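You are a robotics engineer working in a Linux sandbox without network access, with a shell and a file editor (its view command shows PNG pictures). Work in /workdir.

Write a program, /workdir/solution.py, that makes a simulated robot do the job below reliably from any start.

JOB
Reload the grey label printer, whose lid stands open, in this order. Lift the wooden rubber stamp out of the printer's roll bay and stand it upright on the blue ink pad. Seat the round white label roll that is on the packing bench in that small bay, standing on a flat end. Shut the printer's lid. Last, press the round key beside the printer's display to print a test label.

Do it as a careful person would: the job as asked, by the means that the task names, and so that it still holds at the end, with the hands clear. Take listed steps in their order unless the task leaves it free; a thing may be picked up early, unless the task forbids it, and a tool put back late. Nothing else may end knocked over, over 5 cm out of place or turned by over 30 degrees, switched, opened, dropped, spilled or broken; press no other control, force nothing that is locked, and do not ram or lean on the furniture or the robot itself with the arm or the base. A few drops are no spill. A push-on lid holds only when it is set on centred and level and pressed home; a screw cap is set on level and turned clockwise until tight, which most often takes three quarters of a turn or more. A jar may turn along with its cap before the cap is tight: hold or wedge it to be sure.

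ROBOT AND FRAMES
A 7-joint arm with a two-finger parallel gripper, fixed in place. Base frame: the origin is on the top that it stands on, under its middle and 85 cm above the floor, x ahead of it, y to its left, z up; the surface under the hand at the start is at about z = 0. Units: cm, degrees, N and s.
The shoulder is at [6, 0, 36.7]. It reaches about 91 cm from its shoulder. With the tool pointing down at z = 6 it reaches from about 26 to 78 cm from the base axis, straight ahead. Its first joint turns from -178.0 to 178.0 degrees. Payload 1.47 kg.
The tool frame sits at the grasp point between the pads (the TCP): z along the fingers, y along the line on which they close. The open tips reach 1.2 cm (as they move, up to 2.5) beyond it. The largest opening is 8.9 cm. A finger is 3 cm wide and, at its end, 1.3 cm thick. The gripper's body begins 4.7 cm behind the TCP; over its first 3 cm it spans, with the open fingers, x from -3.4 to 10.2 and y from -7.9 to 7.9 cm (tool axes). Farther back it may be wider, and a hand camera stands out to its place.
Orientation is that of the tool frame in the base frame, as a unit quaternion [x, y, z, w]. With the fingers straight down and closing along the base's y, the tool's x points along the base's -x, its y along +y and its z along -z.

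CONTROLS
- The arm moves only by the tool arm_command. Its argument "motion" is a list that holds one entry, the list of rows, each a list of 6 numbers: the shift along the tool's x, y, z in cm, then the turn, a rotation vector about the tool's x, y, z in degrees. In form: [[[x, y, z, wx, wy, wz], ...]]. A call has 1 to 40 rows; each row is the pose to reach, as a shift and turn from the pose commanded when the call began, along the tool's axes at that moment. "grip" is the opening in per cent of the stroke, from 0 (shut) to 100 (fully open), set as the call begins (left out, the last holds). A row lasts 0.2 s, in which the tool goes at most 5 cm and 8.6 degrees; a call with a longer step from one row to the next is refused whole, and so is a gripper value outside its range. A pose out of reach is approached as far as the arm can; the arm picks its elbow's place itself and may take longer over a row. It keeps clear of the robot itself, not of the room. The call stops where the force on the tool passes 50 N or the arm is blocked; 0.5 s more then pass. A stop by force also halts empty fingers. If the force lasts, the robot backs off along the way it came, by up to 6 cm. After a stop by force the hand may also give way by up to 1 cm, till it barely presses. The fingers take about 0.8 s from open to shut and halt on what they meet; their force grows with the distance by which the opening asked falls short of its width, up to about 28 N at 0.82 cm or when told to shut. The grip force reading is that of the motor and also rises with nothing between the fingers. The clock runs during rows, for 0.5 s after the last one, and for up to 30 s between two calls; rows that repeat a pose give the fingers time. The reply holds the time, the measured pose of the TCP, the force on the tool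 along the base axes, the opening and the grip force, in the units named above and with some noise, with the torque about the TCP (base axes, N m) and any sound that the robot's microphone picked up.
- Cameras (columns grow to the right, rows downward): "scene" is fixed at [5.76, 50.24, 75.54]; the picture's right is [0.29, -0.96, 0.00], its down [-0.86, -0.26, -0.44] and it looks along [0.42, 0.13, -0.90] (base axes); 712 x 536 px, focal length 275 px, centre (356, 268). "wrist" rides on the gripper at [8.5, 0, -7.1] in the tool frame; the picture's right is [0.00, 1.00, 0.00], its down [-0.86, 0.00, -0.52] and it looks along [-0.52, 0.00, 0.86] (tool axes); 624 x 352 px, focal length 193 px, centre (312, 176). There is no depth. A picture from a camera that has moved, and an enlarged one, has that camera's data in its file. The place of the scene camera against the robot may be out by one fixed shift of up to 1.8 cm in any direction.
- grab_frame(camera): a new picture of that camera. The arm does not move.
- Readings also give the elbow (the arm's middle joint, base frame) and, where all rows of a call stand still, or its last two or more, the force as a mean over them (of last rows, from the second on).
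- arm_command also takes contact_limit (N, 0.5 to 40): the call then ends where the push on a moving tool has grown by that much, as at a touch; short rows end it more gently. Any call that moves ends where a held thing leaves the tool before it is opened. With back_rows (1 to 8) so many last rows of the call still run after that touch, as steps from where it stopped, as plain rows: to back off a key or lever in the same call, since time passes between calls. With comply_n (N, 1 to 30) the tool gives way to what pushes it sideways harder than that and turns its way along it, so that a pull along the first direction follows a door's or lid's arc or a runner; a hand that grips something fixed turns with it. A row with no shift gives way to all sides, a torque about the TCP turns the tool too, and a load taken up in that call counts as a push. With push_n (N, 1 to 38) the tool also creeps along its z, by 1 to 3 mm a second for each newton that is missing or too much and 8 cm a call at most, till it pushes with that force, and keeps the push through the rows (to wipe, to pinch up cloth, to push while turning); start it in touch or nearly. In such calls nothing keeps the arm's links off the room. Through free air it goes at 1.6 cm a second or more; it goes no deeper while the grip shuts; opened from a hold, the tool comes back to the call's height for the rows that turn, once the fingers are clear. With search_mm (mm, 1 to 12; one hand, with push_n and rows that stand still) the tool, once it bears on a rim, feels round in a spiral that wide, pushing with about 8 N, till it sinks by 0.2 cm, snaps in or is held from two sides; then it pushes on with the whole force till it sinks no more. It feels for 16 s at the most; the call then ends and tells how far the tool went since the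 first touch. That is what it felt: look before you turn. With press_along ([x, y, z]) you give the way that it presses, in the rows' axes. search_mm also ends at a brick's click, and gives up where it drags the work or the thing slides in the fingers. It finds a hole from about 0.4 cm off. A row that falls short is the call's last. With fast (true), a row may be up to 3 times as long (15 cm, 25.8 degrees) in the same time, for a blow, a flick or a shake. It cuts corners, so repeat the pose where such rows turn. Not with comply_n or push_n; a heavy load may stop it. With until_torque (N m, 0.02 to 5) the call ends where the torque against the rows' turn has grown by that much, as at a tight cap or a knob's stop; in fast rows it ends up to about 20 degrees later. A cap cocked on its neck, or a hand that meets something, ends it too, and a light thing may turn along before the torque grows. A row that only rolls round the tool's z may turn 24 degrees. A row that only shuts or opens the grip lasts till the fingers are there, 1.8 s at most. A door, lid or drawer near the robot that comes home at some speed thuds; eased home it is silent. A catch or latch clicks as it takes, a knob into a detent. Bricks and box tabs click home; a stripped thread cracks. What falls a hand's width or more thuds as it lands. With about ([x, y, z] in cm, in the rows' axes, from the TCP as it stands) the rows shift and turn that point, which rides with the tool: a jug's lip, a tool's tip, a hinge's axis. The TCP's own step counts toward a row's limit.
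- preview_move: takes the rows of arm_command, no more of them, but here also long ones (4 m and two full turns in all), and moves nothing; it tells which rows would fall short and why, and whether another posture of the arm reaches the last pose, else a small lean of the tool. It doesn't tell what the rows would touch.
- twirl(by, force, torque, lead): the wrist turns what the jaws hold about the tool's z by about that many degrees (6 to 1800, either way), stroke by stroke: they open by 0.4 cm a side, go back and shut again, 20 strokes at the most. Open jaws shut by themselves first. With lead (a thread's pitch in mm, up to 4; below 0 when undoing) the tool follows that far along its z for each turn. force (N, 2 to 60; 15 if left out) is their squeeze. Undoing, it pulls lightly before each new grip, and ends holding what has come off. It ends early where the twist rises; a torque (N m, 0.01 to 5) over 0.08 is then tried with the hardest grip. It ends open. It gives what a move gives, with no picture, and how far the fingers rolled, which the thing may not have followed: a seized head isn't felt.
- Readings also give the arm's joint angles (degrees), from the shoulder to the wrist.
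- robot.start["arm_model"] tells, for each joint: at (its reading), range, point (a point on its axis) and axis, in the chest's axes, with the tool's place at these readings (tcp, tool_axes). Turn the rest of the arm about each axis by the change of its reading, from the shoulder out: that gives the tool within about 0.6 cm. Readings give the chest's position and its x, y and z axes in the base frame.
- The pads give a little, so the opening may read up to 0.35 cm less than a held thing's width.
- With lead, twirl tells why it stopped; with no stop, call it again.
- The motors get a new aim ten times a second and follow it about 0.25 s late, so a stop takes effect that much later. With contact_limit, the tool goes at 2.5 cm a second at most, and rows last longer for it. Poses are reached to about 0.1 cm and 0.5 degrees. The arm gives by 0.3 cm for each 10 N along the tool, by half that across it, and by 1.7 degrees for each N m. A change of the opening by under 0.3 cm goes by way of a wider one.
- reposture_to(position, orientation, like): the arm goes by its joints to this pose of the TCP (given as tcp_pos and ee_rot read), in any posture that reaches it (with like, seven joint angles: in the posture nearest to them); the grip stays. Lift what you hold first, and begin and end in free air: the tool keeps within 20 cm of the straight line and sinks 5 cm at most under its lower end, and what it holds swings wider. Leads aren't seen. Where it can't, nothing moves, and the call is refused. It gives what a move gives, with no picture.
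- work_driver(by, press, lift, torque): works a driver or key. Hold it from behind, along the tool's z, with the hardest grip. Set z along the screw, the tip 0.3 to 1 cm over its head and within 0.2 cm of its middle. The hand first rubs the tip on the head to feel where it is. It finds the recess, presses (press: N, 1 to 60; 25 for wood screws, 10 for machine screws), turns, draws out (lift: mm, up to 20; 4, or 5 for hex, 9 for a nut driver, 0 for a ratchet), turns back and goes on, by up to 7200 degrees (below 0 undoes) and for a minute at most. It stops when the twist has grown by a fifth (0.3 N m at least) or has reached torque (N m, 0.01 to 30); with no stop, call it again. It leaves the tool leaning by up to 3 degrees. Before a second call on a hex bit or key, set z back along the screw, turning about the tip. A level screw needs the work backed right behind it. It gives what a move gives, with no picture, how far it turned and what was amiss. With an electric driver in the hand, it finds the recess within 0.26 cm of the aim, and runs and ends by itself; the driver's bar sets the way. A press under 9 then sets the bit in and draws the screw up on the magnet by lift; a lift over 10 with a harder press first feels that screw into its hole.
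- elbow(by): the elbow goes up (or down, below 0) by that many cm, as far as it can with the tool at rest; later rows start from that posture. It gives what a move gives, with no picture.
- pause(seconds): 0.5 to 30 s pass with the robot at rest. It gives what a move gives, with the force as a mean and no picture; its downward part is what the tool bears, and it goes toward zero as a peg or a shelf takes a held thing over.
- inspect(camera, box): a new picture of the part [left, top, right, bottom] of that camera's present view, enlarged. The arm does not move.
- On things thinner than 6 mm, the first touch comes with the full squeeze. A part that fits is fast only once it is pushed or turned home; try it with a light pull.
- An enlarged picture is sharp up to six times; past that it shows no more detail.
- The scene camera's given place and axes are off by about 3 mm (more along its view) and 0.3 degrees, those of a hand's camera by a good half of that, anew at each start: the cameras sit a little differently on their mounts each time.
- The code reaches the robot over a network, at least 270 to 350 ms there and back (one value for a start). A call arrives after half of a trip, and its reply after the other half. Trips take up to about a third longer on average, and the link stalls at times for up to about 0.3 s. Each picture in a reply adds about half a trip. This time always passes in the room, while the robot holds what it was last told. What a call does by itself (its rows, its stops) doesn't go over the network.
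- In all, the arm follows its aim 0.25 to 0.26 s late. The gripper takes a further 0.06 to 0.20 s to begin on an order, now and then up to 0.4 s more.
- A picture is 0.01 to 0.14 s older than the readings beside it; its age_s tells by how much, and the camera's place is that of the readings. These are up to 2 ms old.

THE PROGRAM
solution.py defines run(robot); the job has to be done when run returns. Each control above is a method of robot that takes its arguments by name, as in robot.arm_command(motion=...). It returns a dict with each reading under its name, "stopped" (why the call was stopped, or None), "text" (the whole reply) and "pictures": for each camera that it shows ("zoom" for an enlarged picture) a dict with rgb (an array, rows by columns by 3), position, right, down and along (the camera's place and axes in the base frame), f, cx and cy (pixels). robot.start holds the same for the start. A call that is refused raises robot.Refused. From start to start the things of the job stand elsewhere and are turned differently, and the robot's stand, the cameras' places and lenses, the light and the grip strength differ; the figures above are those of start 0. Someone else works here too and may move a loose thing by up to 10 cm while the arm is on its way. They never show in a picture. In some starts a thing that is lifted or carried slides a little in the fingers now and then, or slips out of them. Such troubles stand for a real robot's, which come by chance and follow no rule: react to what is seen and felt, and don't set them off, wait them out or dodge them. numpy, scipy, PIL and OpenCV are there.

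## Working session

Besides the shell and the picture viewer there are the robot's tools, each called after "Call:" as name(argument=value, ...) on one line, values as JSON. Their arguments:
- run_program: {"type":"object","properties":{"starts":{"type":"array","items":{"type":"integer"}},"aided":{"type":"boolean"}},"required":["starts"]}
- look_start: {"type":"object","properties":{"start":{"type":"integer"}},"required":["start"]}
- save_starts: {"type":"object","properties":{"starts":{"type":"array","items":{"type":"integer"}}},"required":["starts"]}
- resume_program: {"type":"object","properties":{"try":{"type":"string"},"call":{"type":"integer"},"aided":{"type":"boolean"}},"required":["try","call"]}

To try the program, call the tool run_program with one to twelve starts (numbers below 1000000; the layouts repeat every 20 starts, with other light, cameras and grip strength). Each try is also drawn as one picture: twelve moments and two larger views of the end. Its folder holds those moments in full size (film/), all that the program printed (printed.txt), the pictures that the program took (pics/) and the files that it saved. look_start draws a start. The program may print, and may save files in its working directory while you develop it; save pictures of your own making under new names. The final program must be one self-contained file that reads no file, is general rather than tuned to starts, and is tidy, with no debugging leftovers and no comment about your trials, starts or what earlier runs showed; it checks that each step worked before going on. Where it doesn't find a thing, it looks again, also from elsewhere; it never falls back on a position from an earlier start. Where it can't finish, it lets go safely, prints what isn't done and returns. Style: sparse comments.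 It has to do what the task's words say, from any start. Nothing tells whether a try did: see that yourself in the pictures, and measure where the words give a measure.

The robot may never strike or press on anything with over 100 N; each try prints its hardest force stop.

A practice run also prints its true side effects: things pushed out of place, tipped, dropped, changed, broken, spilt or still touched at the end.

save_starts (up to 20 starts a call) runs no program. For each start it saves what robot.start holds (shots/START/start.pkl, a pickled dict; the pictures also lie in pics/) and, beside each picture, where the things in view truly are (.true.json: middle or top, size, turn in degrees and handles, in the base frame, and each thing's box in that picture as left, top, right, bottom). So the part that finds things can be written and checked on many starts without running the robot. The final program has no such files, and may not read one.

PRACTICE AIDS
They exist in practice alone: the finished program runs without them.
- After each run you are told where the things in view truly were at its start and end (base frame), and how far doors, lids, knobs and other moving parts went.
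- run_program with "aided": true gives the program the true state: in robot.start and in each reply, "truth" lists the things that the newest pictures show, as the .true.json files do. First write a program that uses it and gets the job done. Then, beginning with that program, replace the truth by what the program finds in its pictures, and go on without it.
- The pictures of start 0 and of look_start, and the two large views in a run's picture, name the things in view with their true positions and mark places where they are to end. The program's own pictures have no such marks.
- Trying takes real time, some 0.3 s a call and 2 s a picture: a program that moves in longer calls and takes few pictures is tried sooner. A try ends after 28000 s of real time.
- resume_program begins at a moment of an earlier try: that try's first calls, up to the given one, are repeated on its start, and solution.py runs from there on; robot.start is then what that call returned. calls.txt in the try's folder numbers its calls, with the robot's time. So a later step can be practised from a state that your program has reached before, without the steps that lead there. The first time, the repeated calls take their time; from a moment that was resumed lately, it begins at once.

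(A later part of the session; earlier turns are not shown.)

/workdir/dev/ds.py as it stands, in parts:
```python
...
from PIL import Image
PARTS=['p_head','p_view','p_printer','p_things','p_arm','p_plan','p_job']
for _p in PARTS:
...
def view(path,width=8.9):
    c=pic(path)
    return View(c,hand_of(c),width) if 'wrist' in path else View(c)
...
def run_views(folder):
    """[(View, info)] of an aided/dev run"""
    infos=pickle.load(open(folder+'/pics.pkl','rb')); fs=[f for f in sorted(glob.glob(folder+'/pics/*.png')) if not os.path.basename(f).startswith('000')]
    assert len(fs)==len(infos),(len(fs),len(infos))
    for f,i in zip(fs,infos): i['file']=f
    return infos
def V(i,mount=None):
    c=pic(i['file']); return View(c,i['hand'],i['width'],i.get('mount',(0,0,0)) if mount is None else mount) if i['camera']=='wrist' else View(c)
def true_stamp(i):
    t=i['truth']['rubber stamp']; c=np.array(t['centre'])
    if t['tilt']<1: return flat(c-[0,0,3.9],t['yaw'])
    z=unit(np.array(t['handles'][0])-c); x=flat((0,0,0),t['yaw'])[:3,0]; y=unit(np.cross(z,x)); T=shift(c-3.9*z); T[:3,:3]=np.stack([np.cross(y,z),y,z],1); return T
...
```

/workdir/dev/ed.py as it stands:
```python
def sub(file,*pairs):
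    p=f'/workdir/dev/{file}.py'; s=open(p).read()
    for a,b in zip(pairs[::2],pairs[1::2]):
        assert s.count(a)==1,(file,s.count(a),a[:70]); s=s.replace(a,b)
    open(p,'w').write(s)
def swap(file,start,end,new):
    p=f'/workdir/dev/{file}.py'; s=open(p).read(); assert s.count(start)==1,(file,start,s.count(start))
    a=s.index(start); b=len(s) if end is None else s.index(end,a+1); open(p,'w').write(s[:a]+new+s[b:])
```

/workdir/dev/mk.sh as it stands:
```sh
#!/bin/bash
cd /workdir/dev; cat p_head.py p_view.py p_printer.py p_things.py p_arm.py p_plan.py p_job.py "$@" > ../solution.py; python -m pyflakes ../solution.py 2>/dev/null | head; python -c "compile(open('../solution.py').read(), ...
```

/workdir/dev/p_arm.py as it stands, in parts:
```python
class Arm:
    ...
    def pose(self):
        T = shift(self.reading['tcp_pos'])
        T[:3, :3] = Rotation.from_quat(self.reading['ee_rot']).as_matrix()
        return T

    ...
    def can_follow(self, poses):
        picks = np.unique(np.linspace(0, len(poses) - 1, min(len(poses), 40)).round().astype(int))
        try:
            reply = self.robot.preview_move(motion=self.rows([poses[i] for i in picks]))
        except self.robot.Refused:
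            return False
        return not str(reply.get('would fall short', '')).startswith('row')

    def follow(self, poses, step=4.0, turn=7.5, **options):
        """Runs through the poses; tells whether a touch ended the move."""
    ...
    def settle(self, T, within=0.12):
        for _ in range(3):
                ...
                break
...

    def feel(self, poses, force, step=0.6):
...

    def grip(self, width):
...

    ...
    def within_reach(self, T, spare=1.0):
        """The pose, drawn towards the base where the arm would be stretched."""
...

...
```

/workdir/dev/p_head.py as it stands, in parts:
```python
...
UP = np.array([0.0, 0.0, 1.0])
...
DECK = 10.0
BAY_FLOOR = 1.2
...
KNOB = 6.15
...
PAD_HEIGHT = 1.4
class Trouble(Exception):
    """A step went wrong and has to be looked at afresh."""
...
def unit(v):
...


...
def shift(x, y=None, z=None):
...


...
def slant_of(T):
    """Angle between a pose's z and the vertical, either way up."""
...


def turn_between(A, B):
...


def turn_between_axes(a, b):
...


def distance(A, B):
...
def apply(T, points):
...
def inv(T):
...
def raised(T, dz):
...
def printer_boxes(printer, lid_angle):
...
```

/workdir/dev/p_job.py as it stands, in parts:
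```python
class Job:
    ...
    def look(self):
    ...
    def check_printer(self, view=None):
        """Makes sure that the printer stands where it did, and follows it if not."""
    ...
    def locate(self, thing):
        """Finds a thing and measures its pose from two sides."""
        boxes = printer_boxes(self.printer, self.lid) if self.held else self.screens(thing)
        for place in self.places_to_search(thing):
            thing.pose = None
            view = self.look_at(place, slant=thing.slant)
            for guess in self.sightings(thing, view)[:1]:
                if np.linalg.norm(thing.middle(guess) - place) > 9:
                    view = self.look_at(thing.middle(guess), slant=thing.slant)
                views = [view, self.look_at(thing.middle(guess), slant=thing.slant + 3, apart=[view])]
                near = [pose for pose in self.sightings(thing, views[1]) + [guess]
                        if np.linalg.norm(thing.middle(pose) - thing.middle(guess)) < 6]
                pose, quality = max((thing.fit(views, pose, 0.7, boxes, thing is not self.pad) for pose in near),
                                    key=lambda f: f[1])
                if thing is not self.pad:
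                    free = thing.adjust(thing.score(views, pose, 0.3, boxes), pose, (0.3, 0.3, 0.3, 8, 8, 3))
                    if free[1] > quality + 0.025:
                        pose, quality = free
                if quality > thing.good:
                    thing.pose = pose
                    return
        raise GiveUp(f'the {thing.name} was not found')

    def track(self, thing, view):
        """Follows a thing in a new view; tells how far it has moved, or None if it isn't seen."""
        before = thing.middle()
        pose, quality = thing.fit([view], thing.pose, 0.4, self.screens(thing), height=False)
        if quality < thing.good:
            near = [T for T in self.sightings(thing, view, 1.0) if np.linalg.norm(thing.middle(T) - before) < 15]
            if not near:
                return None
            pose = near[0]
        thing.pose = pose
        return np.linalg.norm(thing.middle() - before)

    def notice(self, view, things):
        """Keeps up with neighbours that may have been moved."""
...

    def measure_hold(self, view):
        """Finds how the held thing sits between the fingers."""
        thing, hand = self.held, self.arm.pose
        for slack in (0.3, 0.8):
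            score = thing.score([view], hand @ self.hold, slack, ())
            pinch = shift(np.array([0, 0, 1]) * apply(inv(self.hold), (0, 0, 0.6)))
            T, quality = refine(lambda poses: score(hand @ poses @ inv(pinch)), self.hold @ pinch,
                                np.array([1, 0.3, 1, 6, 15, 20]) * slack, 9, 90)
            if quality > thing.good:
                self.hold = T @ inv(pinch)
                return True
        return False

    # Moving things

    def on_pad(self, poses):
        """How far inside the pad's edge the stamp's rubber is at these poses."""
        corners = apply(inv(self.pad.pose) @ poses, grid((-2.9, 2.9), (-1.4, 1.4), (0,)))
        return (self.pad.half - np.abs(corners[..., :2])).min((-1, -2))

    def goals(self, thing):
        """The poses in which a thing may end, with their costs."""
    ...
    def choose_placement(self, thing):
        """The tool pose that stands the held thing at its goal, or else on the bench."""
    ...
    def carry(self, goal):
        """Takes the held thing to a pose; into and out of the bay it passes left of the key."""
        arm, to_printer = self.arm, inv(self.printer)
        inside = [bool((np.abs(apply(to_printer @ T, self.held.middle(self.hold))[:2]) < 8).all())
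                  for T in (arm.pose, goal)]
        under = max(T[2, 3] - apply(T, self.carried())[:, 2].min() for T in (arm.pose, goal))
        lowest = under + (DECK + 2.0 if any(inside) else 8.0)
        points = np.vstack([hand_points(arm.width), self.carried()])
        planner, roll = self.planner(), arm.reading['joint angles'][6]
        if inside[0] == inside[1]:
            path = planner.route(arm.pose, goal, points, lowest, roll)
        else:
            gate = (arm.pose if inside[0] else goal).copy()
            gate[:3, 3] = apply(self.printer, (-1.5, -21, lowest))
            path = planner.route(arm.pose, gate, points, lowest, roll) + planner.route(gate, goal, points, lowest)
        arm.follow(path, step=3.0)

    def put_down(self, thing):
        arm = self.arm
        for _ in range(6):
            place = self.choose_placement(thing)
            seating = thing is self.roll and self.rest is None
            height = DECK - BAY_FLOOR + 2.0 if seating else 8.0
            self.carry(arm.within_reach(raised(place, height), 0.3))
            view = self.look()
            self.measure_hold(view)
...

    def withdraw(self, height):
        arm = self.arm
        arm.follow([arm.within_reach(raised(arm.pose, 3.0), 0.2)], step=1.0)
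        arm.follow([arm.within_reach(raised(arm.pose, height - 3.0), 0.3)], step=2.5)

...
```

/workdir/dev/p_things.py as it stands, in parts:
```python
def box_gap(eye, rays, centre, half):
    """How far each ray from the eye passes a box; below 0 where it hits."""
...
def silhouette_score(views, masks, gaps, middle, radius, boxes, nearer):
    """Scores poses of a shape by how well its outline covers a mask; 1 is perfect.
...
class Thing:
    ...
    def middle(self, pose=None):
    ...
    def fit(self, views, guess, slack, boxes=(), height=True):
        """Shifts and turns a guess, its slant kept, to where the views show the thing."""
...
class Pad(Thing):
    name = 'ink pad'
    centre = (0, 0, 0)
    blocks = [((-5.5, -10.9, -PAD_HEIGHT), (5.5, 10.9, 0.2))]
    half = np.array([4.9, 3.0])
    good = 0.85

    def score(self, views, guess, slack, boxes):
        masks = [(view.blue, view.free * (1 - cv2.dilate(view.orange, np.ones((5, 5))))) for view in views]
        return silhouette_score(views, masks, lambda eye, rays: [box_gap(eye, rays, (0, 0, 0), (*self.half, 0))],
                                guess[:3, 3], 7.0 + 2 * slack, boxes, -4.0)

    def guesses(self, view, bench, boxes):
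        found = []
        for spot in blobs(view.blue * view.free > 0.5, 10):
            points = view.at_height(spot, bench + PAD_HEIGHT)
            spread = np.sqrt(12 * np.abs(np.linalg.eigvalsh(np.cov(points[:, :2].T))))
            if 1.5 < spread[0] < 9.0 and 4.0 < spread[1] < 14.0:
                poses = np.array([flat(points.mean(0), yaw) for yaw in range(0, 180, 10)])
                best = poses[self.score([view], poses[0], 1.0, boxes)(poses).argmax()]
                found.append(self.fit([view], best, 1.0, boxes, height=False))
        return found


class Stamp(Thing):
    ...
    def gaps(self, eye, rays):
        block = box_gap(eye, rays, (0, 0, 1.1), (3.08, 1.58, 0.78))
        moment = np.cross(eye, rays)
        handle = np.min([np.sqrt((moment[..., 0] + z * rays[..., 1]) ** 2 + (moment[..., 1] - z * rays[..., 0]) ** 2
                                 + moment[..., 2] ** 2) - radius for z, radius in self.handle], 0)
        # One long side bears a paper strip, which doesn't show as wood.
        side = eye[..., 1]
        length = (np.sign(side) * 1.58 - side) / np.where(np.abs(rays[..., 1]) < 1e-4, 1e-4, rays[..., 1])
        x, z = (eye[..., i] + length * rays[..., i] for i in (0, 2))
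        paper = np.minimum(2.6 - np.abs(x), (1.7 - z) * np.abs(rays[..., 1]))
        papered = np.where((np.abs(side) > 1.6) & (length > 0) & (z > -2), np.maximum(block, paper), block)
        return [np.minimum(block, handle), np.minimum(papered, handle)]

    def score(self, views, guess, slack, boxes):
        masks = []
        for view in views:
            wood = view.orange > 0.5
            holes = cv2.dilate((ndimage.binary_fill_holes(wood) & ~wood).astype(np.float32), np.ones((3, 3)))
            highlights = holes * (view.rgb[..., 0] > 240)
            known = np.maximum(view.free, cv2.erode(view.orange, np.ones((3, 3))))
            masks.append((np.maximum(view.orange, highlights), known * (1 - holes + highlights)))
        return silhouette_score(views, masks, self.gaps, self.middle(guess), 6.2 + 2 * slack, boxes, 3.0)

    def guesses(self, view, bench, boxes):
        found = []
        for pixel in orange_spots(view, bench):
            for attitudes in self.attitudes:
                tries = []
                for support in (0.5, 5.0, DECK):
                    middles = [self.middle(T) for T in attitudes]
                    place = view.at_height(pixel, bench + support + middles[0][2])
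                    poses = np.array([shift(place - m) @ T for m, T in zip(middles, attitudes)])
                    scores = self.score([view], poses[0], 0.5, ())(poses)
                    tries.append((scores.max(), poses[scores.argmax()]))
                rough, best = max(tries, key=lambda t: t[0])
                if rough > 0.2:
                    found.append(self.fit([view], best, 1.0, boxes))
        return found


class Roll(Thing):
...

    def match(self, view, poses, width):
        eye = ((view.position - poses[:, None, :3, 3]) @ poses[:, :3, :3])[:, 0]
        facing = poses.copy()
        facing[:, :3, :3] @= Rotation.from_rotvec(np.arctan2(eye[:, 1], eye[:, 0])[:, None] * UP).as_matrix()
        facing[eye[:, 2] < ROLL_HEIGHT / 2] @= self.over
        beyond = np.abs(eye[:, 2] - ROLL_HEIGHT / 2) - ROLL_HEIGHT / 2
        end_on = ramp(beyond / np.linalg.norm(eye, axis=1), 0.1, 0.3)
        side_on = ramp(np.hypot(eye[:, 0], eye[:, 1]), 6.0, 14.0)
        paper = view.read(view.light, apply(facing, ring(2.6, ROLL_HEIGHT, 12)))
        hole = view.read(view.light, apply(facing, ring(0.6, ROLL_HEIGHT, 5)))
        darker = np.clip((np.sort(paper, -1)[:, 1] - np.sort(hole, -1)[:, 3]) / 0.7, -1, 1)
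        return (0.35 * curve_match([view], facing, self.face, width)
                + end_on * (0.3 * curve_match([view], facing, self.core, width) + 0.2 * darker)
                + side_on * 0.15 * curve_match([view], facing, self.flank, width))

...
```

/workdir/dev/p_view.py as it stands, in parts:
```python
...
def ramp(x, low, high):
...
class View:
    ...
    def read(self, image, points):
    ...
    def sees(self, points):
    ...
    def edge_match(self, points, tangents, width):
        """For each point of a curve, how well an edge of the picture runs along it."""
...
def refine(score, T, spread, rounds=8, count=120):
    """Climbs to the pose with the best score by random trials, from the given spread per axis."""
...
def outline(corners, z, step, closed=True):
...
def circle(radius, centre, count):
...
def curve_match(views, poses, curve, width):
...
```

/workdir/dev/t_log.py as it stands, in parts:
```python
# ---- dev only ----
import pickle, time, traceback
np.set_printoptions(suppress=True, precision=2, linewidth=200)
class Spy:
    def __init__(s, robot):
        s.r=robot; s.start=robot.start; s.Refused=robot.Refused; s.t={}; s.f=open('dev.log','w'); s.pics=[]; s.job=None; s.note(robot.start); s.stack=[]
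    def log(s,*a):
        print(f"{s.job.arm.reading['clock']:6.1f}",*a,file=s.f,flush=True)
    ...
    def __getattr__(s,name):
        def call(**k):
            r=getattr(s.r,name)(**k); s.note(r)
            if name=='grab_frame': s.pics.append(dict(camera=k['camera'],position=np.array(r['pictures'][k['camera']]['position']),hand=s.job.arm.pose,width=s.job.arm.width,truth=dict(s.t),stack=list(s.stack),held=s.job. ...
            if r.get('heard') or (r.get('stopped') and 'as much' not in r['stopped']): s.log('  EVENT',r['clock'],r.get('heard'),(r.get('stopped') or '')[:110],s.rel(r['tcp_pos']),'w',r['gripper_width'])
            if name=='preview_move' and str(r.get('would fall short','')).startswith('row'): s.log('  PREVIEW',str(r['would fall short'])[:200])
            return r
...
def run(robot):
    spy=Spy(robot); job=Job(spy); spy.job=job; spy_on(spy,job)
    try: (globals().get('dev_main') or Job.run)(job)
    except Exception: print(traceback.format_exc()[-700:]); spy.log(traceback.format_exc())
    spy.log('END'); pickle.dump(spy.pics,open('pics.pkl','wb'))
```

View /tmp/a.png

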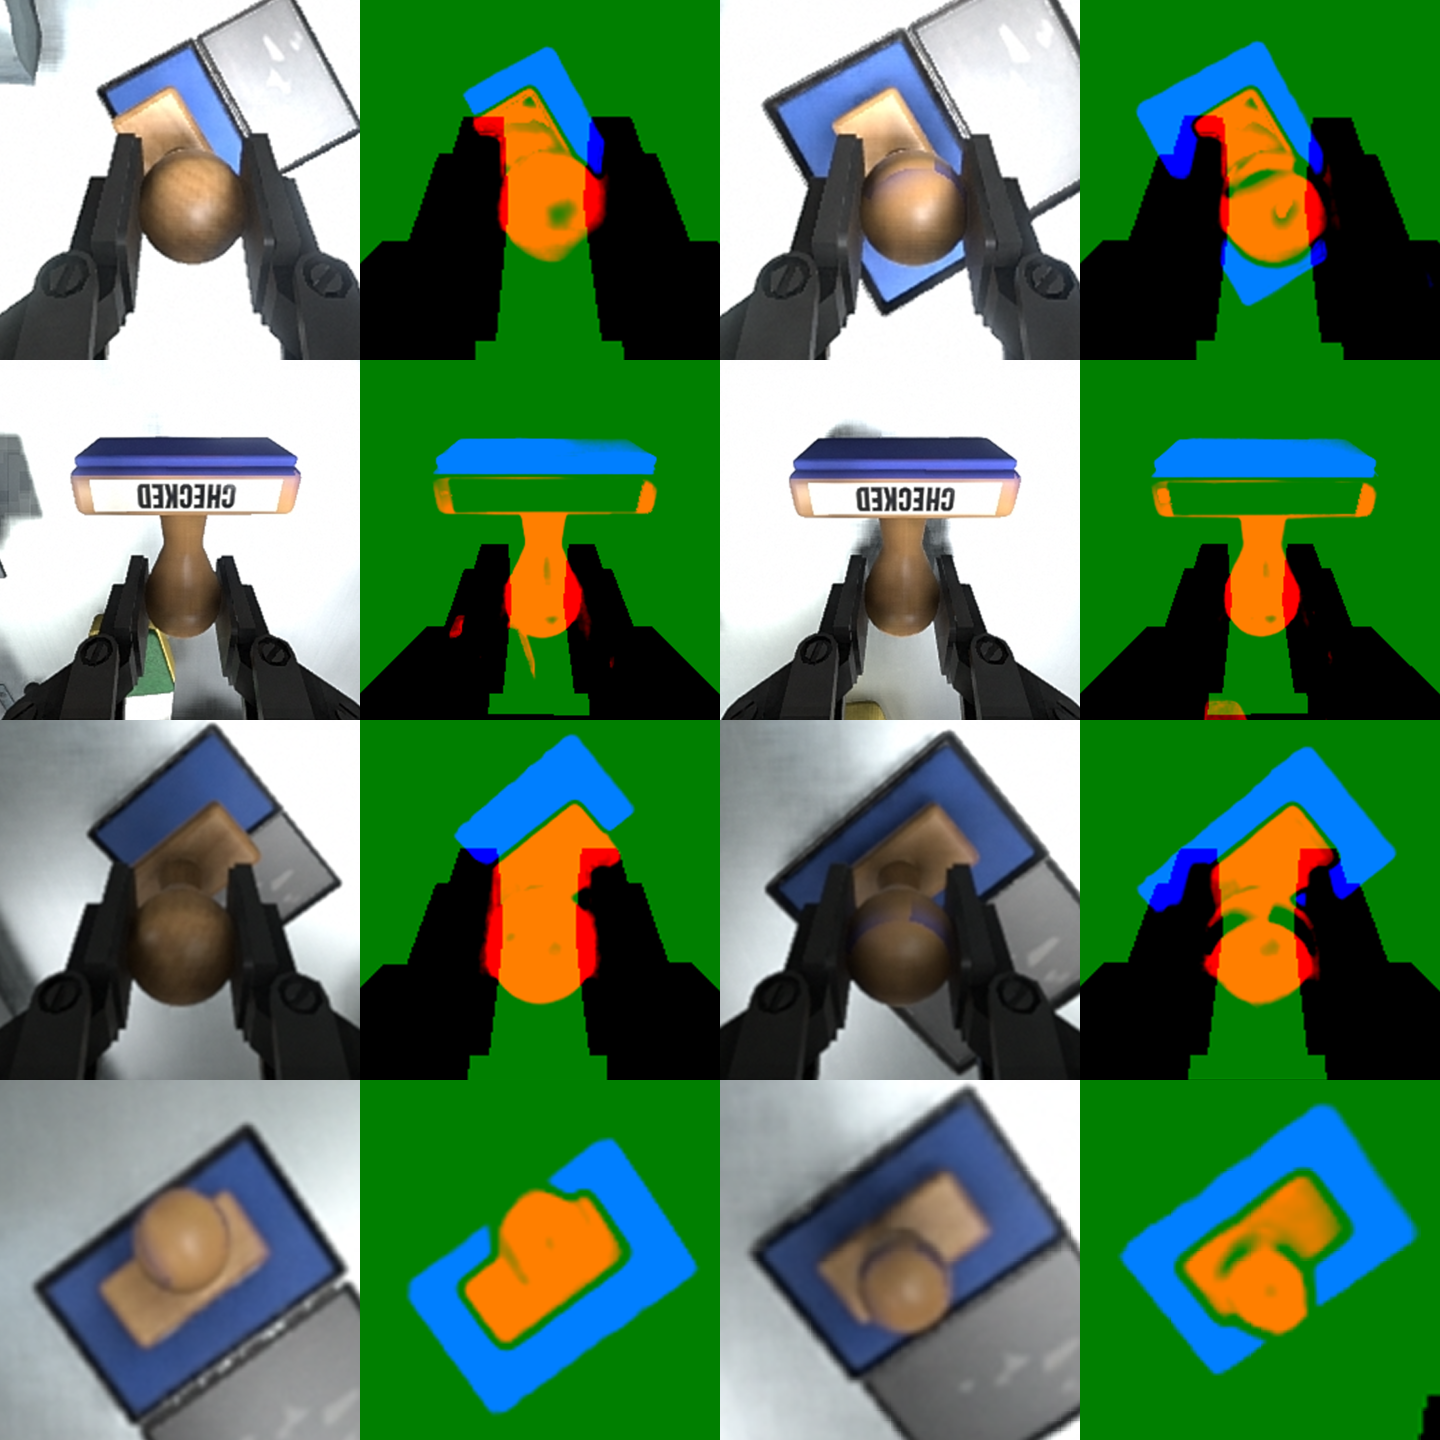

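```bash
cd /workdir; ls runs runs/007_start1 | head -40; cat > /tmp/e.py <<'E'
exec(open('/workdir/dev/ed.py').read())
sub('p_things',
"""        return silhouette_score(views, masks, self.gaps, self.middle(guess), 6.2 + 2 * slack, boxes, 3.0)
""",
"""        cover = silhouette_score(views, masks, self.gaps, self.middle(guess), 6.2 + 2 * slack, boxes, 3.0)
        return lambda poses: cover(poses) + self.W * np.mean([self.match(view, poses, 0.25 * slack) for view in views], 0)
""",
"""    def score(self, views, guess, slack, boxes):
        masks = []
""",
"""    def match(self, view, poses, width):
        \"\"\"How well the picture's edges follow the knob's outline and the block's top.\"\"\"
        knobs = np.tile(np.eye(4), (len(poses), 1, 1))
        knobs[:, :3, 3] = apply(poses, [(0, 0, KNOB)])[:, 0]
        knobs[:, :3, 2] = unit(knobs[:, :3, 3] - view.position)
        knobs[:, :3, 0] = unit(np.cross(view.axes[1], knobs[:, :3, 2]))
        knobs[:, :3, 1] = np.cross(knobs[:, :3, 2], knobs[:, :3, 0])
        return curve_match([view], knobs, self.knob, width) + curve_match([view], poses, self.top, width)

    def score(self, views, guess, slack, boxes):
        masks = []
""",
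"""    good = 0.8
    opening = 5.5
""",
"""    knob = circle(1.57, (0, 0, 0), 28)
    top = outline([(-3.05, -1.55), (3.05, -1.55), (3.05, 1.55), (-3.05, 1.55)], 1.85, 0.6)
    W = 0.3
    good = 0.8
    opening = 5.5
""")
E
python /tmp/e.py; cat > /tmp/a.py <<'E'
exec(open('/workdir/dev/ds.py').read())
data=[]
for run in ('runs/009_start19','runs/009_start0','runs/008_start19'):
    for i in run_views(run):
        if i['camera']=='wrist' and 'rubber stamp' in i['truth'] and i['printer'] is not None:
            v=V(i); T=true_stamp(i); mid=apply(T,(0,0,3.3))
            if (i['held']=='stamp' and i['width']>1) or (v.sees(apply(T,Stamp.hull))>0.6 and np.linalg.norm(mid-v.position)<36 and v.read(v.orange,apply(T,[(0,0,KNOB)]))[0]>.3): data.append((run,i,v,T))
for run,i,v,T in data:
    out=f"{run[5:]:12s} {i['clock']:6.1f} {str(i['held']):5s} d{np.linalg.norm(T[:3,3]-v.position):3.0f} t{slant_of(T):3.0f}"
    for W in (0,0.3,0.7):
        st=Stamp(); st.W=W
        if i['held']=='stamp':
            hand=i['hand']; hold=shift(0.3,0,-0.3)@inv(hand)@T; slack=.3
            score=st.score([v],hand@hold,slack,()); pinch=shift(0,0,KNOB)
            H,q=refine(lambda poses: score(hand@poses@inv(pinch)),hold@pinch,np.array([1,.3,1,6,15,20])*slack,9,90); P=hand@H@inv(pinch)
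        else:
            P,q=st.fit([v],shift(.3,-.2,.3)@T,0.5,printer_boxes(i['printer'],110))
        out+=f" | {apply(P,(0,0,3.9))-apply(T,(0,0,3.9))} a{turn_between_axes(P[:3,2],T[:3,2]):2.0f} q{q:.2f}".ljust(38)
    print(out)
E
python /tmp/a.py
```

```text
runs:
002_start9
003_start7
004_start9
005_start9
006_start9
007_start0
007_start1
007_start10
007_start11
007_start12
007_start2
007_start3
007_start4
007_start5
007_start6
007_start7
007_start8
008_start19
009_start0
009_start19

runs/007_start1:
calls.txt
film
film.png
pics
printed.txt
solution.py
009_start19     9.0 None  d 37 t  0 | [-0.04  0.2  -0.94] a 0 q0.99       | [-0.01  0.25 -1.3 ] a 0 q1.21       | [-0.02  0.25 -1.31] a 0 q1.50      
009_start19    15.6 None  d 33 t  0 | [ 0.16 -0.08 -0.71] a 0 q0.99       | [ 0.19 -0.12 -0.92] a 0 q1.18       | [ 0.2  -0.12 -0.91] a 0 q1.45      
009_start19    31.7 None  d 27 t  0 | [ 0.21  0.04 -0.22] a 0 q0.99       | [ 0.26  0.06 -0.38] a 0 q1.20       | [ 0.29  0.07 -0.45] a 0 q1.49      
009_start19    36.4 None  d 30 t  0 | [ 0.04 -0.22 -0.5 ] a 0 q0.99       | [ 0.11 -0.17 -0.25] a 0 q1.19       | [ 0.12 -0.16 -0.2 ] a 0 q1.47      
009_start19    51.2 None  d 26 t  0 | [ 0.08  0.09 -0.37] a 0 q0.99       | [ 0.1   0.04 -0.69] a 0 q1.21       | [ 0.11  0.04 -0.79] a 0 q1.50      
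009_start19    71.0 stamp d 18 t  4 | [-0.11  0.01 -0.53] a 3 q0.99       | [ 0.03 -0.06 -0.08] a 2 q1.09       | [ 0.06 -0.05  0.03] a 2 q1.26      
009_start19    79.2 stamp d 18 t  3 | [-0.13 -0.23 -1.03] a 2 q0.96       | [ 0.03 -0.08 -0.07] a 0 q1.07       | [ 0.04 -0.07 -0.01] a 0 q1.23      
009_start19    87.9 stamp d 28 t 90 | [-0.41 -0.4   0.53] a12 q0.82       | [ 0.16 -1.   -1.13] a12 q0.88       | [ 0.5  -0.87 -1.33] a 9 q0.97      
009_start19    97.9 None  d 32 t 90 | [ 0.23 -2.83 -5.41] a 2 q0.74       | [ 0.17 -2.06 -3.9 ] a 4 q0.79       | [ 0.18 -1.46 -2.66] a 0 q0.89      
009_start19   105.6 None  d 34 t 90 | [ 0.21 -4.81 -7.33] a 3 q0.68       | [ 0.14 -3.89 -5.91] a 6 q0.72       | [ 0.04 -2.76 -4.08] a 3 q0.77      
009_start19   133.0 None  d 30 t 90 | [ 0.13  0.41 -1.6 ] a 1 q0.89       | [ 0.27  0.17 -0.33] a 1 q1.05       | [0.31 0.08 0.15] a 1 q1.30         
009_start19   136.7 None  d 29 t 90 | [ 0.3  -0.41 -2.32] a 1 q0.91       | [ 0.24 -0.09 -0.99] a 0 q1.02       | [ 0.21 -0.   -0.66] a 0 q1.23      
009_start19   147.9 None  d 27 t 90 | [ 0.46 -0.3  -2.32] a 3 q0.91       | [ 0.28 -0.07 -0.92] a 1 q1.03       | [ 0.25 -0.02 -0.68] a 1 q1.23      
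009_start19   151.8 None  d 30 t 90 | [-0.32  0.4  -2.69] a 0 q0.89       | [-0.06  0.27 -1.31] a 0 q1.03       | [-0.01  0.24 -1.01] a 1 q1.26      
009_start19   162.3 None  d 16 t 90 | [-0.49 -0.64 -1.41] a 0 q0.90       | [-0.37 -0.5  -1.06] a 1 q1.00       | [-0.35 -0.49 -1.01] a 1 q1.14      
009_start19   169.1 None  d  8 t 90 | [-0.77 -0.88 -0.85] a 1 q0.77       | [-1.31 -1.43 -1.37] a 1 q0.82       | [-1.37 -1.43 -1.41] a 1 q0.93      
009_start19   175.4 stamp d  8 t 90 | [-0.58 -0.8  -0.59] a 1 q0.82       | [-0.51 -0.69 -0.53] a 2 q0.82       | [ 0.11 -0.03 -0.25] a 6 q0.84      
009_start19   182.8 stamp d  8 t 90 | [-0.59 -0.74 -0.62] a 2 q0.80       | [-0.55 -0.69 -0.55] a 2 q0.80       | [-0.07 -0.15 -0.36] a 6 q0.87      
009_start19   190.7 None  d 26 t 90 | [-0.4  -0.74 -2.85] a 2 q0.88       | [-0.23 -0.5  -1.88] a 2 q0.98       | [-0.13 -0.25 -1.19] a 3 q1.13      
009_start19   194.9 None  d 30 t 90 | [ 0.37  0.36 -0.93] a 0 q0.94       | [ 0.27  0.16 -0.19] a 0 q1.16       | [0.24 0.09 0.1 ] a 1 q1.47         
009_start19   205.0 None  d 22 t 90 | [ 0.37  0.25 -0.87] a 1 q0.92       | [ 0.2   0.1  -0.16] a 1 q1.13       | [ 0.18  0.07 -0.02] a 1 q1.42      
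009_start19   211.5 None  d 15 t 90 | [ 0.28  0.2  -0.4 ] a 1 q0.97       | [ 0.13  0.07 -0.03] a 1 q1.13       | [0.11 0.05 0.07] a 1 q1.37         
009_start19   226.2 None  d 31 t 90 | [-0.89 -0.02 -3.19] a 2 q0.89       | [-0.4  -0.06 -1.68] a 2 q1.00       | [-0.06 -0.09 -0.77] a 1 q1.19      
009_start19   236.6 None  d 32 t 90 | [-1.72 -1.88 -4.96] a 0 q0.83       | [-1.31 -1.45 -3.58] a 0 q0.89       | [0.51 0.11 0.33] a 1 q1.00         
009_start19   236.6 None  d 32 t 90 | [-1.73 -1.88 -4.98] a 1 q0.84       | [-1.49 -1.63 -4.08] a 1 q0.90       | [0.58 0.15 0.5 ] a 1 q1.00         
009_start19   236.6 None  d 32 t 90 | [-1.72 -1.88 -4.91] a 0 q0.84       | [-1.48 -1.61 -4.05] a 1 q0.90       | [0.56 0.15 0.46] a 1 q1.00         
009_start19   236.6 None  d 32 t 90 | [-1.79 -1.94 -5.07] a 0 q0.83       | [-1.39 -1.52 -3.77] a 0 q0.90       | [0.52 0.12 0.36] a 1 q1.00         
009_start19   236.6 None  d 32 t 90 | [-1.55 -1.73 -4.54] a 0 q0.83       | [-1.31 -1.48 -3.62] a 1 q0.90       | [0.58 0.15 0.49] a 1 q1.00         
009_start0      7.1 None  d 38 t  0 | [ 0.05  0.24 -0.99] a 0 q0.99       | [ 0.07  0.22 -0.84] a 0 q1.21       | [ 0.08  0.21 -0.8 ] a 0 q1.51      
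009_start0     11.8 None  d 34 t  0 | [-0.12  0.16 -0.62] a 0 q0.99       | [ 0.05  0.07 -0.21] a 0 q1.18       | [ 0.05  0.06 -0.22] a 0 q1.43      
009_start0     29.0 None  d 28 t  0 | [0.13 0.07 0.02] a 0 q0.99          | [ 0.08  0.05 -0.27] a 0 q1.18       | [ 0.08  0.05 -0.32] a 0 q1.43      
009_start0     33.7 None  d 35 t  0 | [ 0.31 -0.04 -0.76] a 0 q0.99       | [ 0.3  -0.01 -0.83] a 0 q1.17       | [ 0.28  0.   -0.78] a 0 q1.41      
009_start0     44.2 None  d 24 t  0 | [ 0.13 -0.14  0.02] a 0 q0.99       | [ 0.11 -0.11 -0.04] a 0 q1.18       | [ 0.11 -0.11 -0.04] a 0 q1.45      
009_start0     53.7 None  d 17 t  0 | [0.   0.11 0.14] a 0 q0.94          | [0.06 0.08 0.17] a 0 q1.11          | [0.07 0.09 0.18] a 0 q1.34         
009_start0     65.1 stamp d 17 t  0 | [ 0.07 -0.03  0.03] a 4 q1.00       | [0.24 0.12 0.17] a 2 q1.09          | [0.22 0.08 0.07] a 4 q1.23         
009_start0     71.9 stamp d 17 t  3 | [-0.04 -0.05 -0.09] a 3 q0.96       | [0.13 0.19 0.16] a 5 q1.03          | [ 0.06  0.14 -0.04] a 6 q1.16      
009_start0     80.5 None  d 30 t  0 | [ 0.38  0.23 -2.39] a 0 q0.98       | [ 0.19  0.05 -1.3 ] a 0 q1.14       | [ 0.14 -0.   -0.94] a 0 q1.39      
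009_start0     84.4 None  d 33 t  0 | [-0.93 -0.65 -3.97] a 0 q0.89       | [-0.34 -0.28 -1.67] a 0 q1.03       | [-0.21 -0.22 -1.07] a 0 q1.26      
009_start0     90.7 None  d 35 t  0 | [-0.12  1.38 -1.67] a 0 q0.96       | [-0.1   1.22 -1.53] a 0 q1.06       | [ 0.02  0.5  -0.81] a 0 q1.18      
008_start19     8.9 None  d 38 t  0 | [-0.25  0.28 -0.76] a 0 q0.99       | [-0.22  0.3  -0.99] a 0 q1.21       | [-0.21  0.31 -1.05] a 0 q1.51      
008_start19    15.2 None  d 34 t  0 | [ 0.34  0.03 -0.61] a 0 q0.99       | [ 0.37  0.   -0.69] a 0 q1.18       | [ 0.38 -0.01 -0.72] a 0 q1.44      
008_start19    29.6 None  d 38 t  0 | [ 0.28  0.2  -0.43] a 0 q0.99       | [ 0.35  0.05 -0.16] a 0 q1.17       | [ 0.36  0.04 -0.15] a 0 q1.43      
008_start19    32.8 None  d 33 t  0 | [ 0.29 -0.19 -0.47] a 0 q0.98       | [ 0.33 -0.05 -0.19] a 0 q1.18       | [ 0.35 -0.03 -0.11] a 0 q1.45      
008_start19    55.5 None  d 28 t  0 | [ 0.42 -0.17 -0.65] a 0 q0.99       | [ 0.39 -0.14 -0.37] a 0 q1.19       | [ 0.38 -0.14 -0.3 ] a 0 q1.45      
008_start19    62.7 None  d 30 t  0 | [ 0.3   0.32 -0.39] a 0 q0.99       | [0.38 0.05 0.1 ] a 0 q1.19          | [0.38 0.05 0.09] a 0 q1.45         
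008_start19    80.9 None  d 26 t  0 | [ 0.    0.27 -0.17] a 0 q0.99       | [-0.02  0.22 -0.49] a 0 q1.21       | [-0.01  0.22 -0.56] a 0 q1.51      
008_start19    89.6 None  d 30 t  0 | [-0.15  0.22 -0.38] a 0 q0.99       | [-0.18  0.19 -0.28] a 0 q1.21       | [-0.18  0.18 -0.25] a 0 q1.51      
008_start19   102.2 None  d 25 t  0 | [ 0.05  0.17 -0.1 ] a 0 q0.99       | [ 0.    0.22 -0.03] a 0 q1.19       | [-0.02  0.23 -0.01] a 0 q1.46      
008_start19   117.0 None  d 26 t  0 | [ 0.02  0.24 -0.13] a 0 q0.99       | [ 0.02  0.2  -0.49] a 0 q1.20       | [ 0.02  0.19 -0.55] a 0 q1.49      
008_start19   125.5 None  d 30 t  0 | [-0.17  0.21 -0.27] a 0 q0.99       | [-0.16  0.18 -0.35] a 0 q1.20       | [-0.16  0.17 -0.36] a 0 q1.49      
008_start19   151.2 None  d 22 t  0 | [ 0.12 -0.37  0.25] a 0 q0.97       | [ 0.18 -0.32  0.21] a 0 q1.16       | [ 0.18 -0.31  0.2 ] a 0 q1.41      
008_start19   160.2 None  d 31 t  0 | [-0.01 -0.29 -1.01] a 0 q0.99       | [ 0.14 -0.33 -0.34] a 0 q1.19       | [ 0.18 -0.33 -0.16] a 0 q1.47      
008_start19   164.7 None  d 30 t  0 | [ 0.1  -0.31 -0.91] a 0 q0.99       | [ 0.23 -0.28 -0.31] a 0 q1.19       | [ 0.25 -0.28 -0.16] a 0 q1.47      
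008_start19   170.7 None  d 29 t  0 | [ 0.28 -0.4  -0.71] a 0 q0.99       | [ 0.35 -0.27 -0.14] a 0 q1.17       | [ 0.37 -0.23  0.01] a 0 q1.42      
008_start19   180.6 None  d 35 t  0 | [ 0.02 -0.27 -0.43] a 0 q0.99       | [ 0.04 -0.33 -0.39] a 0 q1.19       | [ 0.04 -0.33 -0.43] a 0 q1.46      
008_start19   184.5 None  d 37 t  0 | [ 0.13 -0.46  0.51] a 0 q0.97       | [-0.06 -0.36 -0.01] a 0 q1.17       | [-0.1  -0.34 -0.11] a 0 q1.44      
008_start19   197.0 None  d 22 t  0 | [ 0.17 -0.31  0.42] a 0 q0.98       | [ 0.11 -0.28  0.24] a 0 q1.17       | [ 0.08 -0.28  0.2 ] a 0 q1.44      
008_start19   205.0 None  d 28 t  0 | [ 0.22 -0.31 -0.69] a 0 q0.99       | [ 0.27 -0.3  -0.29] a 0 q1.21       | [ 0.28 -0.29 -0.19] a 0 q1.50      
008_start19   216.3 None  d 30 t  0 | [ 0.19 -0.32 -0.84] a 0 q0.99       | [ 0.19 -0.34 -0.54] a 0 q1.20       | [ 0.2  -0.35 -0.47] a 0 q1.49      
008_start19   225.6 None  d 29 t  0 | [ 0.37 -0.22 -0.61] a 0 q0.99       | [ 0.34 -0.21 -0.37] a 0 q1.20       | [ 0.34 -0.21 -0.32] a 0 q1.48      
008_start19   229.6 None  d 29 t  0 | [ 0.07 -0.38  0.23] a 0 q0.89       | [ 0.06 -0.34  0.08] a 0 q1.08       | [ 0.07 -0.34  0.07] a 0 q1.33      
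```

```bash
cd /workdir; cat > /tmp/e.py <<'E'
exec(open('/workdir/dev/ed.py').read())
swap('p_things',"    def match(self, view, poses, width):\n        \"\"\"How well the picture's edges follow the knob","    def score(self, views, guess, slack, boxes):\n        masks = []",
'''    def match(self, view, poses, width):
        """How well the picture's edges follow the outline of the knob, the neck and the block."""
        eye = ((view.position - poses[:, None, :3, 3]) @ poses[:, :3, :3])[:, 0]
        facing = np.tile(shift(0, 0, KNOB), (len(poses), 1, 1))
        facing[:, :3, 2] = unit(eye - (0, 0, KNOB))
        facing[:, :3, 0] = unit(np.cross(UP, facing[:, :3, 2]) + 1e-6)
        facing[:, :3, 1] = np.cross(facing[:, :3, 2], facing[:, :3, 0])
        points = apply(poses, self.rim[:, :3])
        fits = view.edge_match(points, self.rim[:, 3:] @ np.swapaxes(poses[:, :3, :3], 1, 2), width)
        sights = unit(eye[:, None] - self.rim[:, :3])
        shown = ramp(np.maximum(sights[..., 2] * np.sign(self.rim[:, 2] - 1),
                                (sights * np.cross(self.rim[:, 3:], UP)).sum(-1) - 0.2), 0.0, 0.3)
        return curve_match([view], poses @ facing, self.knob, width) + (fits * shown).sum(-1) / shown.sum(-1)

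''')
sub('p_things',
"""    top = outline([(-3.05, -1.55), (3.05, -1.55), (3.05, 1.55), (-3.05, 1.55)], 1.85, 0.6)
    W = 0.3
""",
"""    rim = np.vstack([outline([(-x, -y), (x, -y), (x, y), (-x, y)], z, 0.6)
                     for x, y, z in ((3.05, 1.55, 1.85), (3.0, 1.5, 0.02))])
    W = 0.7
""",
"block = box_gap(eye, rays, (0, 0, 1.1), (3.08, 1.58, 0.78))","block = box_gap(eye, rays, (0, 0, 1.2), (3.08, 1.58, 0.68))",
"(1.7 - z) * np.abs","(1.8 - z) * np.abs")
E
python /tmp/e.py; cat > /tmp/a.py <<'E'
exec(open('/workdir/dev/ds.py').read())
data=[]
for run in ('runs/009_start19','runs/009_start0'):
    for i in run_views(run):
        if i['camera']=='wrist' and 'rubber stamp' in i['truth'] and i['printer'] is not None and not 230<i['clock']<240:
            v=V(i); T=true_stamp(i); mid=apply(T,(0,0,3.3))
            if (i['held']=='stamp' and i['width']>1) or (v.sees(apply(T,Stamp.hull))>0.6 and np.linalg.norm(mid-v.position)<36 and v.read(v.orange,apply(T,[(0,0,KNOB)]))[0]>.3): data.append((run,i,v,T))
for run,i,v,T in data:
    out=f"{run[14:]:3s} {i['clock']:4.0f} {str(i['held'])[0]} d{np.linalg.norm(T[:3,3]-v.position):3.0f} t{slant_of(T):3.0f}"
    st=Stamp()
    if i['held']=='stamp':
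        hand=i['hand']; hold=shift(0.3,0,-0.3)@inv(hand)@T; slack=.3
        score=st.score([v],hand@hold,slack,()); pinch=shift(0,0,KNOB)
        H,q=refine(lambda poses: score(hand@poses@inv(pinch)),hold@pinch,np.array([1,.3,1,6,15,20])*slack,9,90); P=hand@H@inv(pinch)
    else:
        P,q=st.fit([v],shift(.3,-.2,.3)@T,0.5,printer_boxes(i['printer'],110))
    out+=f" {(apply(P,(0,0,3.9))-apply(T,(0,0,3.9))).round(1)} a{turn_between_axes(P[:3,2],T[:3,2]):.0f} q{q:.2f} e{st.match(v,P[None],0.06)[0]:.2f}"
    print(re.sub(' +',' ',out))
E
python /tmp/a.py
```

```text
19 9 N d 37 t 0 [-0. 0.2 -1.2] a0 q1.50 e0.72
19 16 N d 33 t 0 [ 0.2 -0.1 -1. ] a0 q1.44 e0.64
19 32 N d 27 t 0 [ 0.3 0.1 -0.5] a0 q1.49 e0.72
19 36 N d 30 t 0 [ 0.1 -0.2 -0.2] a0 q1.47 e0.69
19 51 N d 26 t 0 [ 0.1 0. -0.9] a0 q1.51 e0.75
19 71 s d 18 t 4 [ 0. -0. -0.] a2 q1.26 e0.42
19 79 s d 18 t 3 [ 0. -0.1 0. ] a0 q1.23 e0.43
19 88 s d 28 t 90 [ 0.2 -0.3 -0.2] a11 q1.01 e0.32
19 98 N d 32 t 90 [ 0.2 -1.6 -2.8] a0 q1.02 e0.44
19 106 N d 34 t 90 [ 0.2 -2.4 -3.7] a0 q0.84 e0.32
19 133 N d 30 t 90 [ 0.2 0.2 -0.4] a1 q1.31 e0.60
19 137 N d 29 t 90 [ 0.2 -0. -0.7] a0 q1.27 e0.54
19 148 N d 27 t 90 [ 0.2 -0. -0.7] a1 q1.29 e0.55
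19 152 N d 30 t 90 [ 0. 0.2 -0.7] a1 q1.36 e0.68
19 162 N d 16 t 90 [-0.3 -0.4 -0.9] a1 q1.21 e0.43
19 169 N d 8 t 90 [-0.4 -0.7 -0.5] a1 q0.88 e0.21
19 175 s d 8 t 90 [-0.5 -0.6 -1.1] a17 q1.06 e0.48
19 183 s d 8 t 90 [-1.6 -1.8 -2.6] a32 q1.10 e0.43
19 191 N d 26 t 90 [ 0.2 0.1 -0.1] a1 q1.27 e0.68
19 195 N d 30 t 90 [ 0.2 0.1 -0.2] a0 q1.42 e0.72
19 205 N d 22 t 90 [ 0.2 0.1 -0.2] a1 q1.37 e0.67
19 212 N d 15 t 90 [0.1 0. 0.1] a1 q1.33 e0.54
19 226 N d 31 t 90 [ 0.1 -0.1 -0.4] a2 q1.32 e0.68
0 7 N d 38 t 0 [ 0.1 0.2 -0.7] a0 q1.51 e0.74
0 12 N d 34 t 0 [ 0.1 0.1 -0.2] a0 q1.43 e0.63
0 29 N d 28 t 0 [ 0.1 0.1 -0.4] a0 q1.43 e0.63
0 34 N d 35 t 0 [ 0.2 0. -0.7] a0 q1.41 e0.61
0 44 N d 24 t 0 [ 0.1 -0.1 0. ] a0 q1.45 e0.67
0 54 N d 17 t 0 [0.1 0.1 0.2] a0 q1.35 e0.59
0 65 s d 17 t 0 [0.2 0.1 0.1] a3 q1.24 e0.36
0 72 s d 17 t 3 [0.2 0.2 0.1] a5 q1.17 e0.31
0 80 N d 30 t 0 [ 0.1 -0. -0.9] a0 q1.39 e0.63
0 84 N d 33 t 0 [-0.2 -0.2 -1.1] a0 q1.27 e0.59
0 91 N d 35 t 0 [ 0.1 0.1 -0.5] a0 q1.19 e0.33
```

```bash
cd /workdir; cat > /tmp/e.py <<'E'
exec(open('/workdir/dev/ed.py').read())
sub('p_things',"    W = 0.7\n    good = 0.8\n","    good = 1.05\n",
"        return lambda poses: cover(poses) + self.W * np.mean([self.match(view, poses, 0.25 * slack) for view in views], 0)\n",
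"        return lambda poses: cover(poses) + 0.7 * np.mean([self.match(view, poses, slack / 4) for view in views], 0)\n",
"if rough > 0.2:","if rough > 0.35:",
"follow the outline of the knob, the neck and the block","follow the outline of the knob and the block")
swap('p_job',"    def measure_hold(self, view):","    # Moving things",
'''    def measure_hold(self, view):
        """Finds how the held thing sits between the fingers."""
        thing, hand = self.held, self.arm.pose
        pinch = shift(np.array([0, 0, 1]) * apply(inv(self.hold), (0, 0, 0.6)))
        before = self.hold @ pinch
        for slack in (0.3, 0.8):
            score = thing.score([view], hand @ self.hold, slack, ())
            T, quality = refine(lambda poses: score(hand @ poses @ inv(pinch)) - 0.04 * thing.good * (
                distance(poses, before) ** 2 + (turn_between_axes(poses[:, :3, 2], before[:3, 2]) / 15) ** 2),
                before, np.array([1, 0.3, 1, 6, 15, 20]) * slack, 9, 90)
            if quality > 0.9 * thing.good:
                self.hold = T @ inv(pinch)
                return True
        return False

''')
sub('p_job',
"""                if quality > thing.good:
                    thing.pose = pose
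                    return
""",
"""                if quality > thing.good:
                    thing.pose = pose if thing is self.pad else self.grounded(thing, pose)
                    return
""",
"""    def track(self, thing, view):
""",
"""    def grounded(self, thing, pose):
        \"\"\"The pose, set exactly on the surface that the thing evidently rests on.\"\"\"
        points = apply(pose, thing.hull)
        x, y, _ = apply(inv(self.printer), thing.middle(pose))
        level = 0.0
        if abs(x) < 6.6 and abs(y) < 5.9:
            level = BAY_FLOOR
        elif self.pad.pose is not None and (np.abs(apply(inv(self.pad.pose), thing.middle(pose))[:2]) < (5.5, 3.6)).all():
            level = PAD_HEIGHT
        error = self.bench + level - points[:, 2].min()
        return raised(pose, error) if -0.6 < error < 1.5 else pose

    def track(self, thing, view):
""")
swap('p_job',"    def put_down(self, thing):","    def withdraw(self, height):",
'''    def hover(self, thing):
        """Brings the held thing over its place, checks both by sight and returns the tool's pose for it."""
        arm = self.arm
        for _ in range(6):
            place = self.choose_placement(thing)
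            seating = thing is self.roll and self.rest is None
            height = DECK - BAY_FLOOR + 2.0 if seating else 8.0
            self.carry(arm.within_reach(raised(place, height), 0.3))
            view = self.look()
            self.measure_hold(view)
            if seating:
                self.check_printer(view)
            else:
                self.notice(view, (self.stamp, self.roll))
                if self.rest is not None:
                    self.notice(view, (self.pad,))
                elif self.track(self.pad, view) is None:
                    self.locate(self.pad)
            place = self.choose_placement(thing)
            if distance(arm.pose, raised(place, height)) < 3.0 and turn_between(arm.pose, place) < 20:
                return place, raised(place, height - 0.5 if seating else 3.0)
        raise Trouble(f'the place for the {thing.name} cannot be settled')

    def put_down(self, thing):
        arm = self.arm
        place, above = self.hover(thing)
        if not arm.can_follow([above, place]):
            self.blocked.append(place)
            raise Trouble(f'the arm cannot set the {thing.name} down that way')
        arm.follow([above], step=2.0)
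        arm.settle(above)
        self.check_hold()
        axis = (place @ self.hold)[:3, 2]
        touched = arm.feel([raised(place, 1.0)], 3.0) or arm.feel([raised(place, -2.0)], 2.0, step=0.25)
        self.check_hold()
        if not touched or arm.pose[2, 3] - place[2, 3] > 2.5:
            raise Trouble(f'the {thing.name} did not come down where it should')
        self.measure_hold(self.look())
        if turn_between_axes((arm.pose @ self.hold)[:3, 2], axis) > 13:
            raise Trouble(f'the {thing.name} has turned in the fingers')
        thing.pose, self.held = arm.pose @ self.hold, None
        arm.grip(thing.opening)
        self.withdraw(10.0)

    def check_hold(self):
        if self.held is not None and self.arm.width < self.held.widths[0]:
            raise Trouble(f'the {self.held.name} has slipped out')

''')
sub('p_job',"        arm.follow(path, step=3.0)\n\n    def hover","        arm.follow(path, step=3.0)\n        self.check_hold()\n\n    def hover")
sub('t_log',"s.stack=[]\n","s.stack=[]; s.joints=[]\n",
"            if name=='grab_frame':","            if 'joint angles' in r: s.joints.append((r['clock'],r['tcp_pos'],r['ee_rot'],r['joint angles'],r['gripper_width'],r['contact_force'],list(s.stack)))\n            if name=='grab_frame':",
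"pickle.dump(spy.pics,open('pics.pkl','wb'))","pickle.dump(spy.pics,open('pics.pkl','wb')); pickle.dump(spy.joints,open('joints.pkl','wb'))",
"str(r['would fall short'])[:200]","re.sub(r'^row [0-9, ]*','',str(r['would fall short']))[:110]",
"import pickle, time, traceback","import pickle, time, traceback, re")
E
python /tmp/e.py; dev/mk.sh t_log.py
cat > dev/lg.sh <<'E'
#!/bin/bash
# brief view of a run's logs: only the unusual lines
for d in /workdir/runs/$1_start*; do echo "== $(basename $d) $(tail -1 $d/dev.log)"; grep -E '!!|MOVED|EVENT|PREVIEW|Trace|Error|measure_hold False' $d/dev.log | grep -v -E 'EVENT [0-9.]+ click' | cut -c1-170 | head -${2:-12}; done
E
chmod +x dev/lg.sh
```

```text
1545 ../solution.py
```

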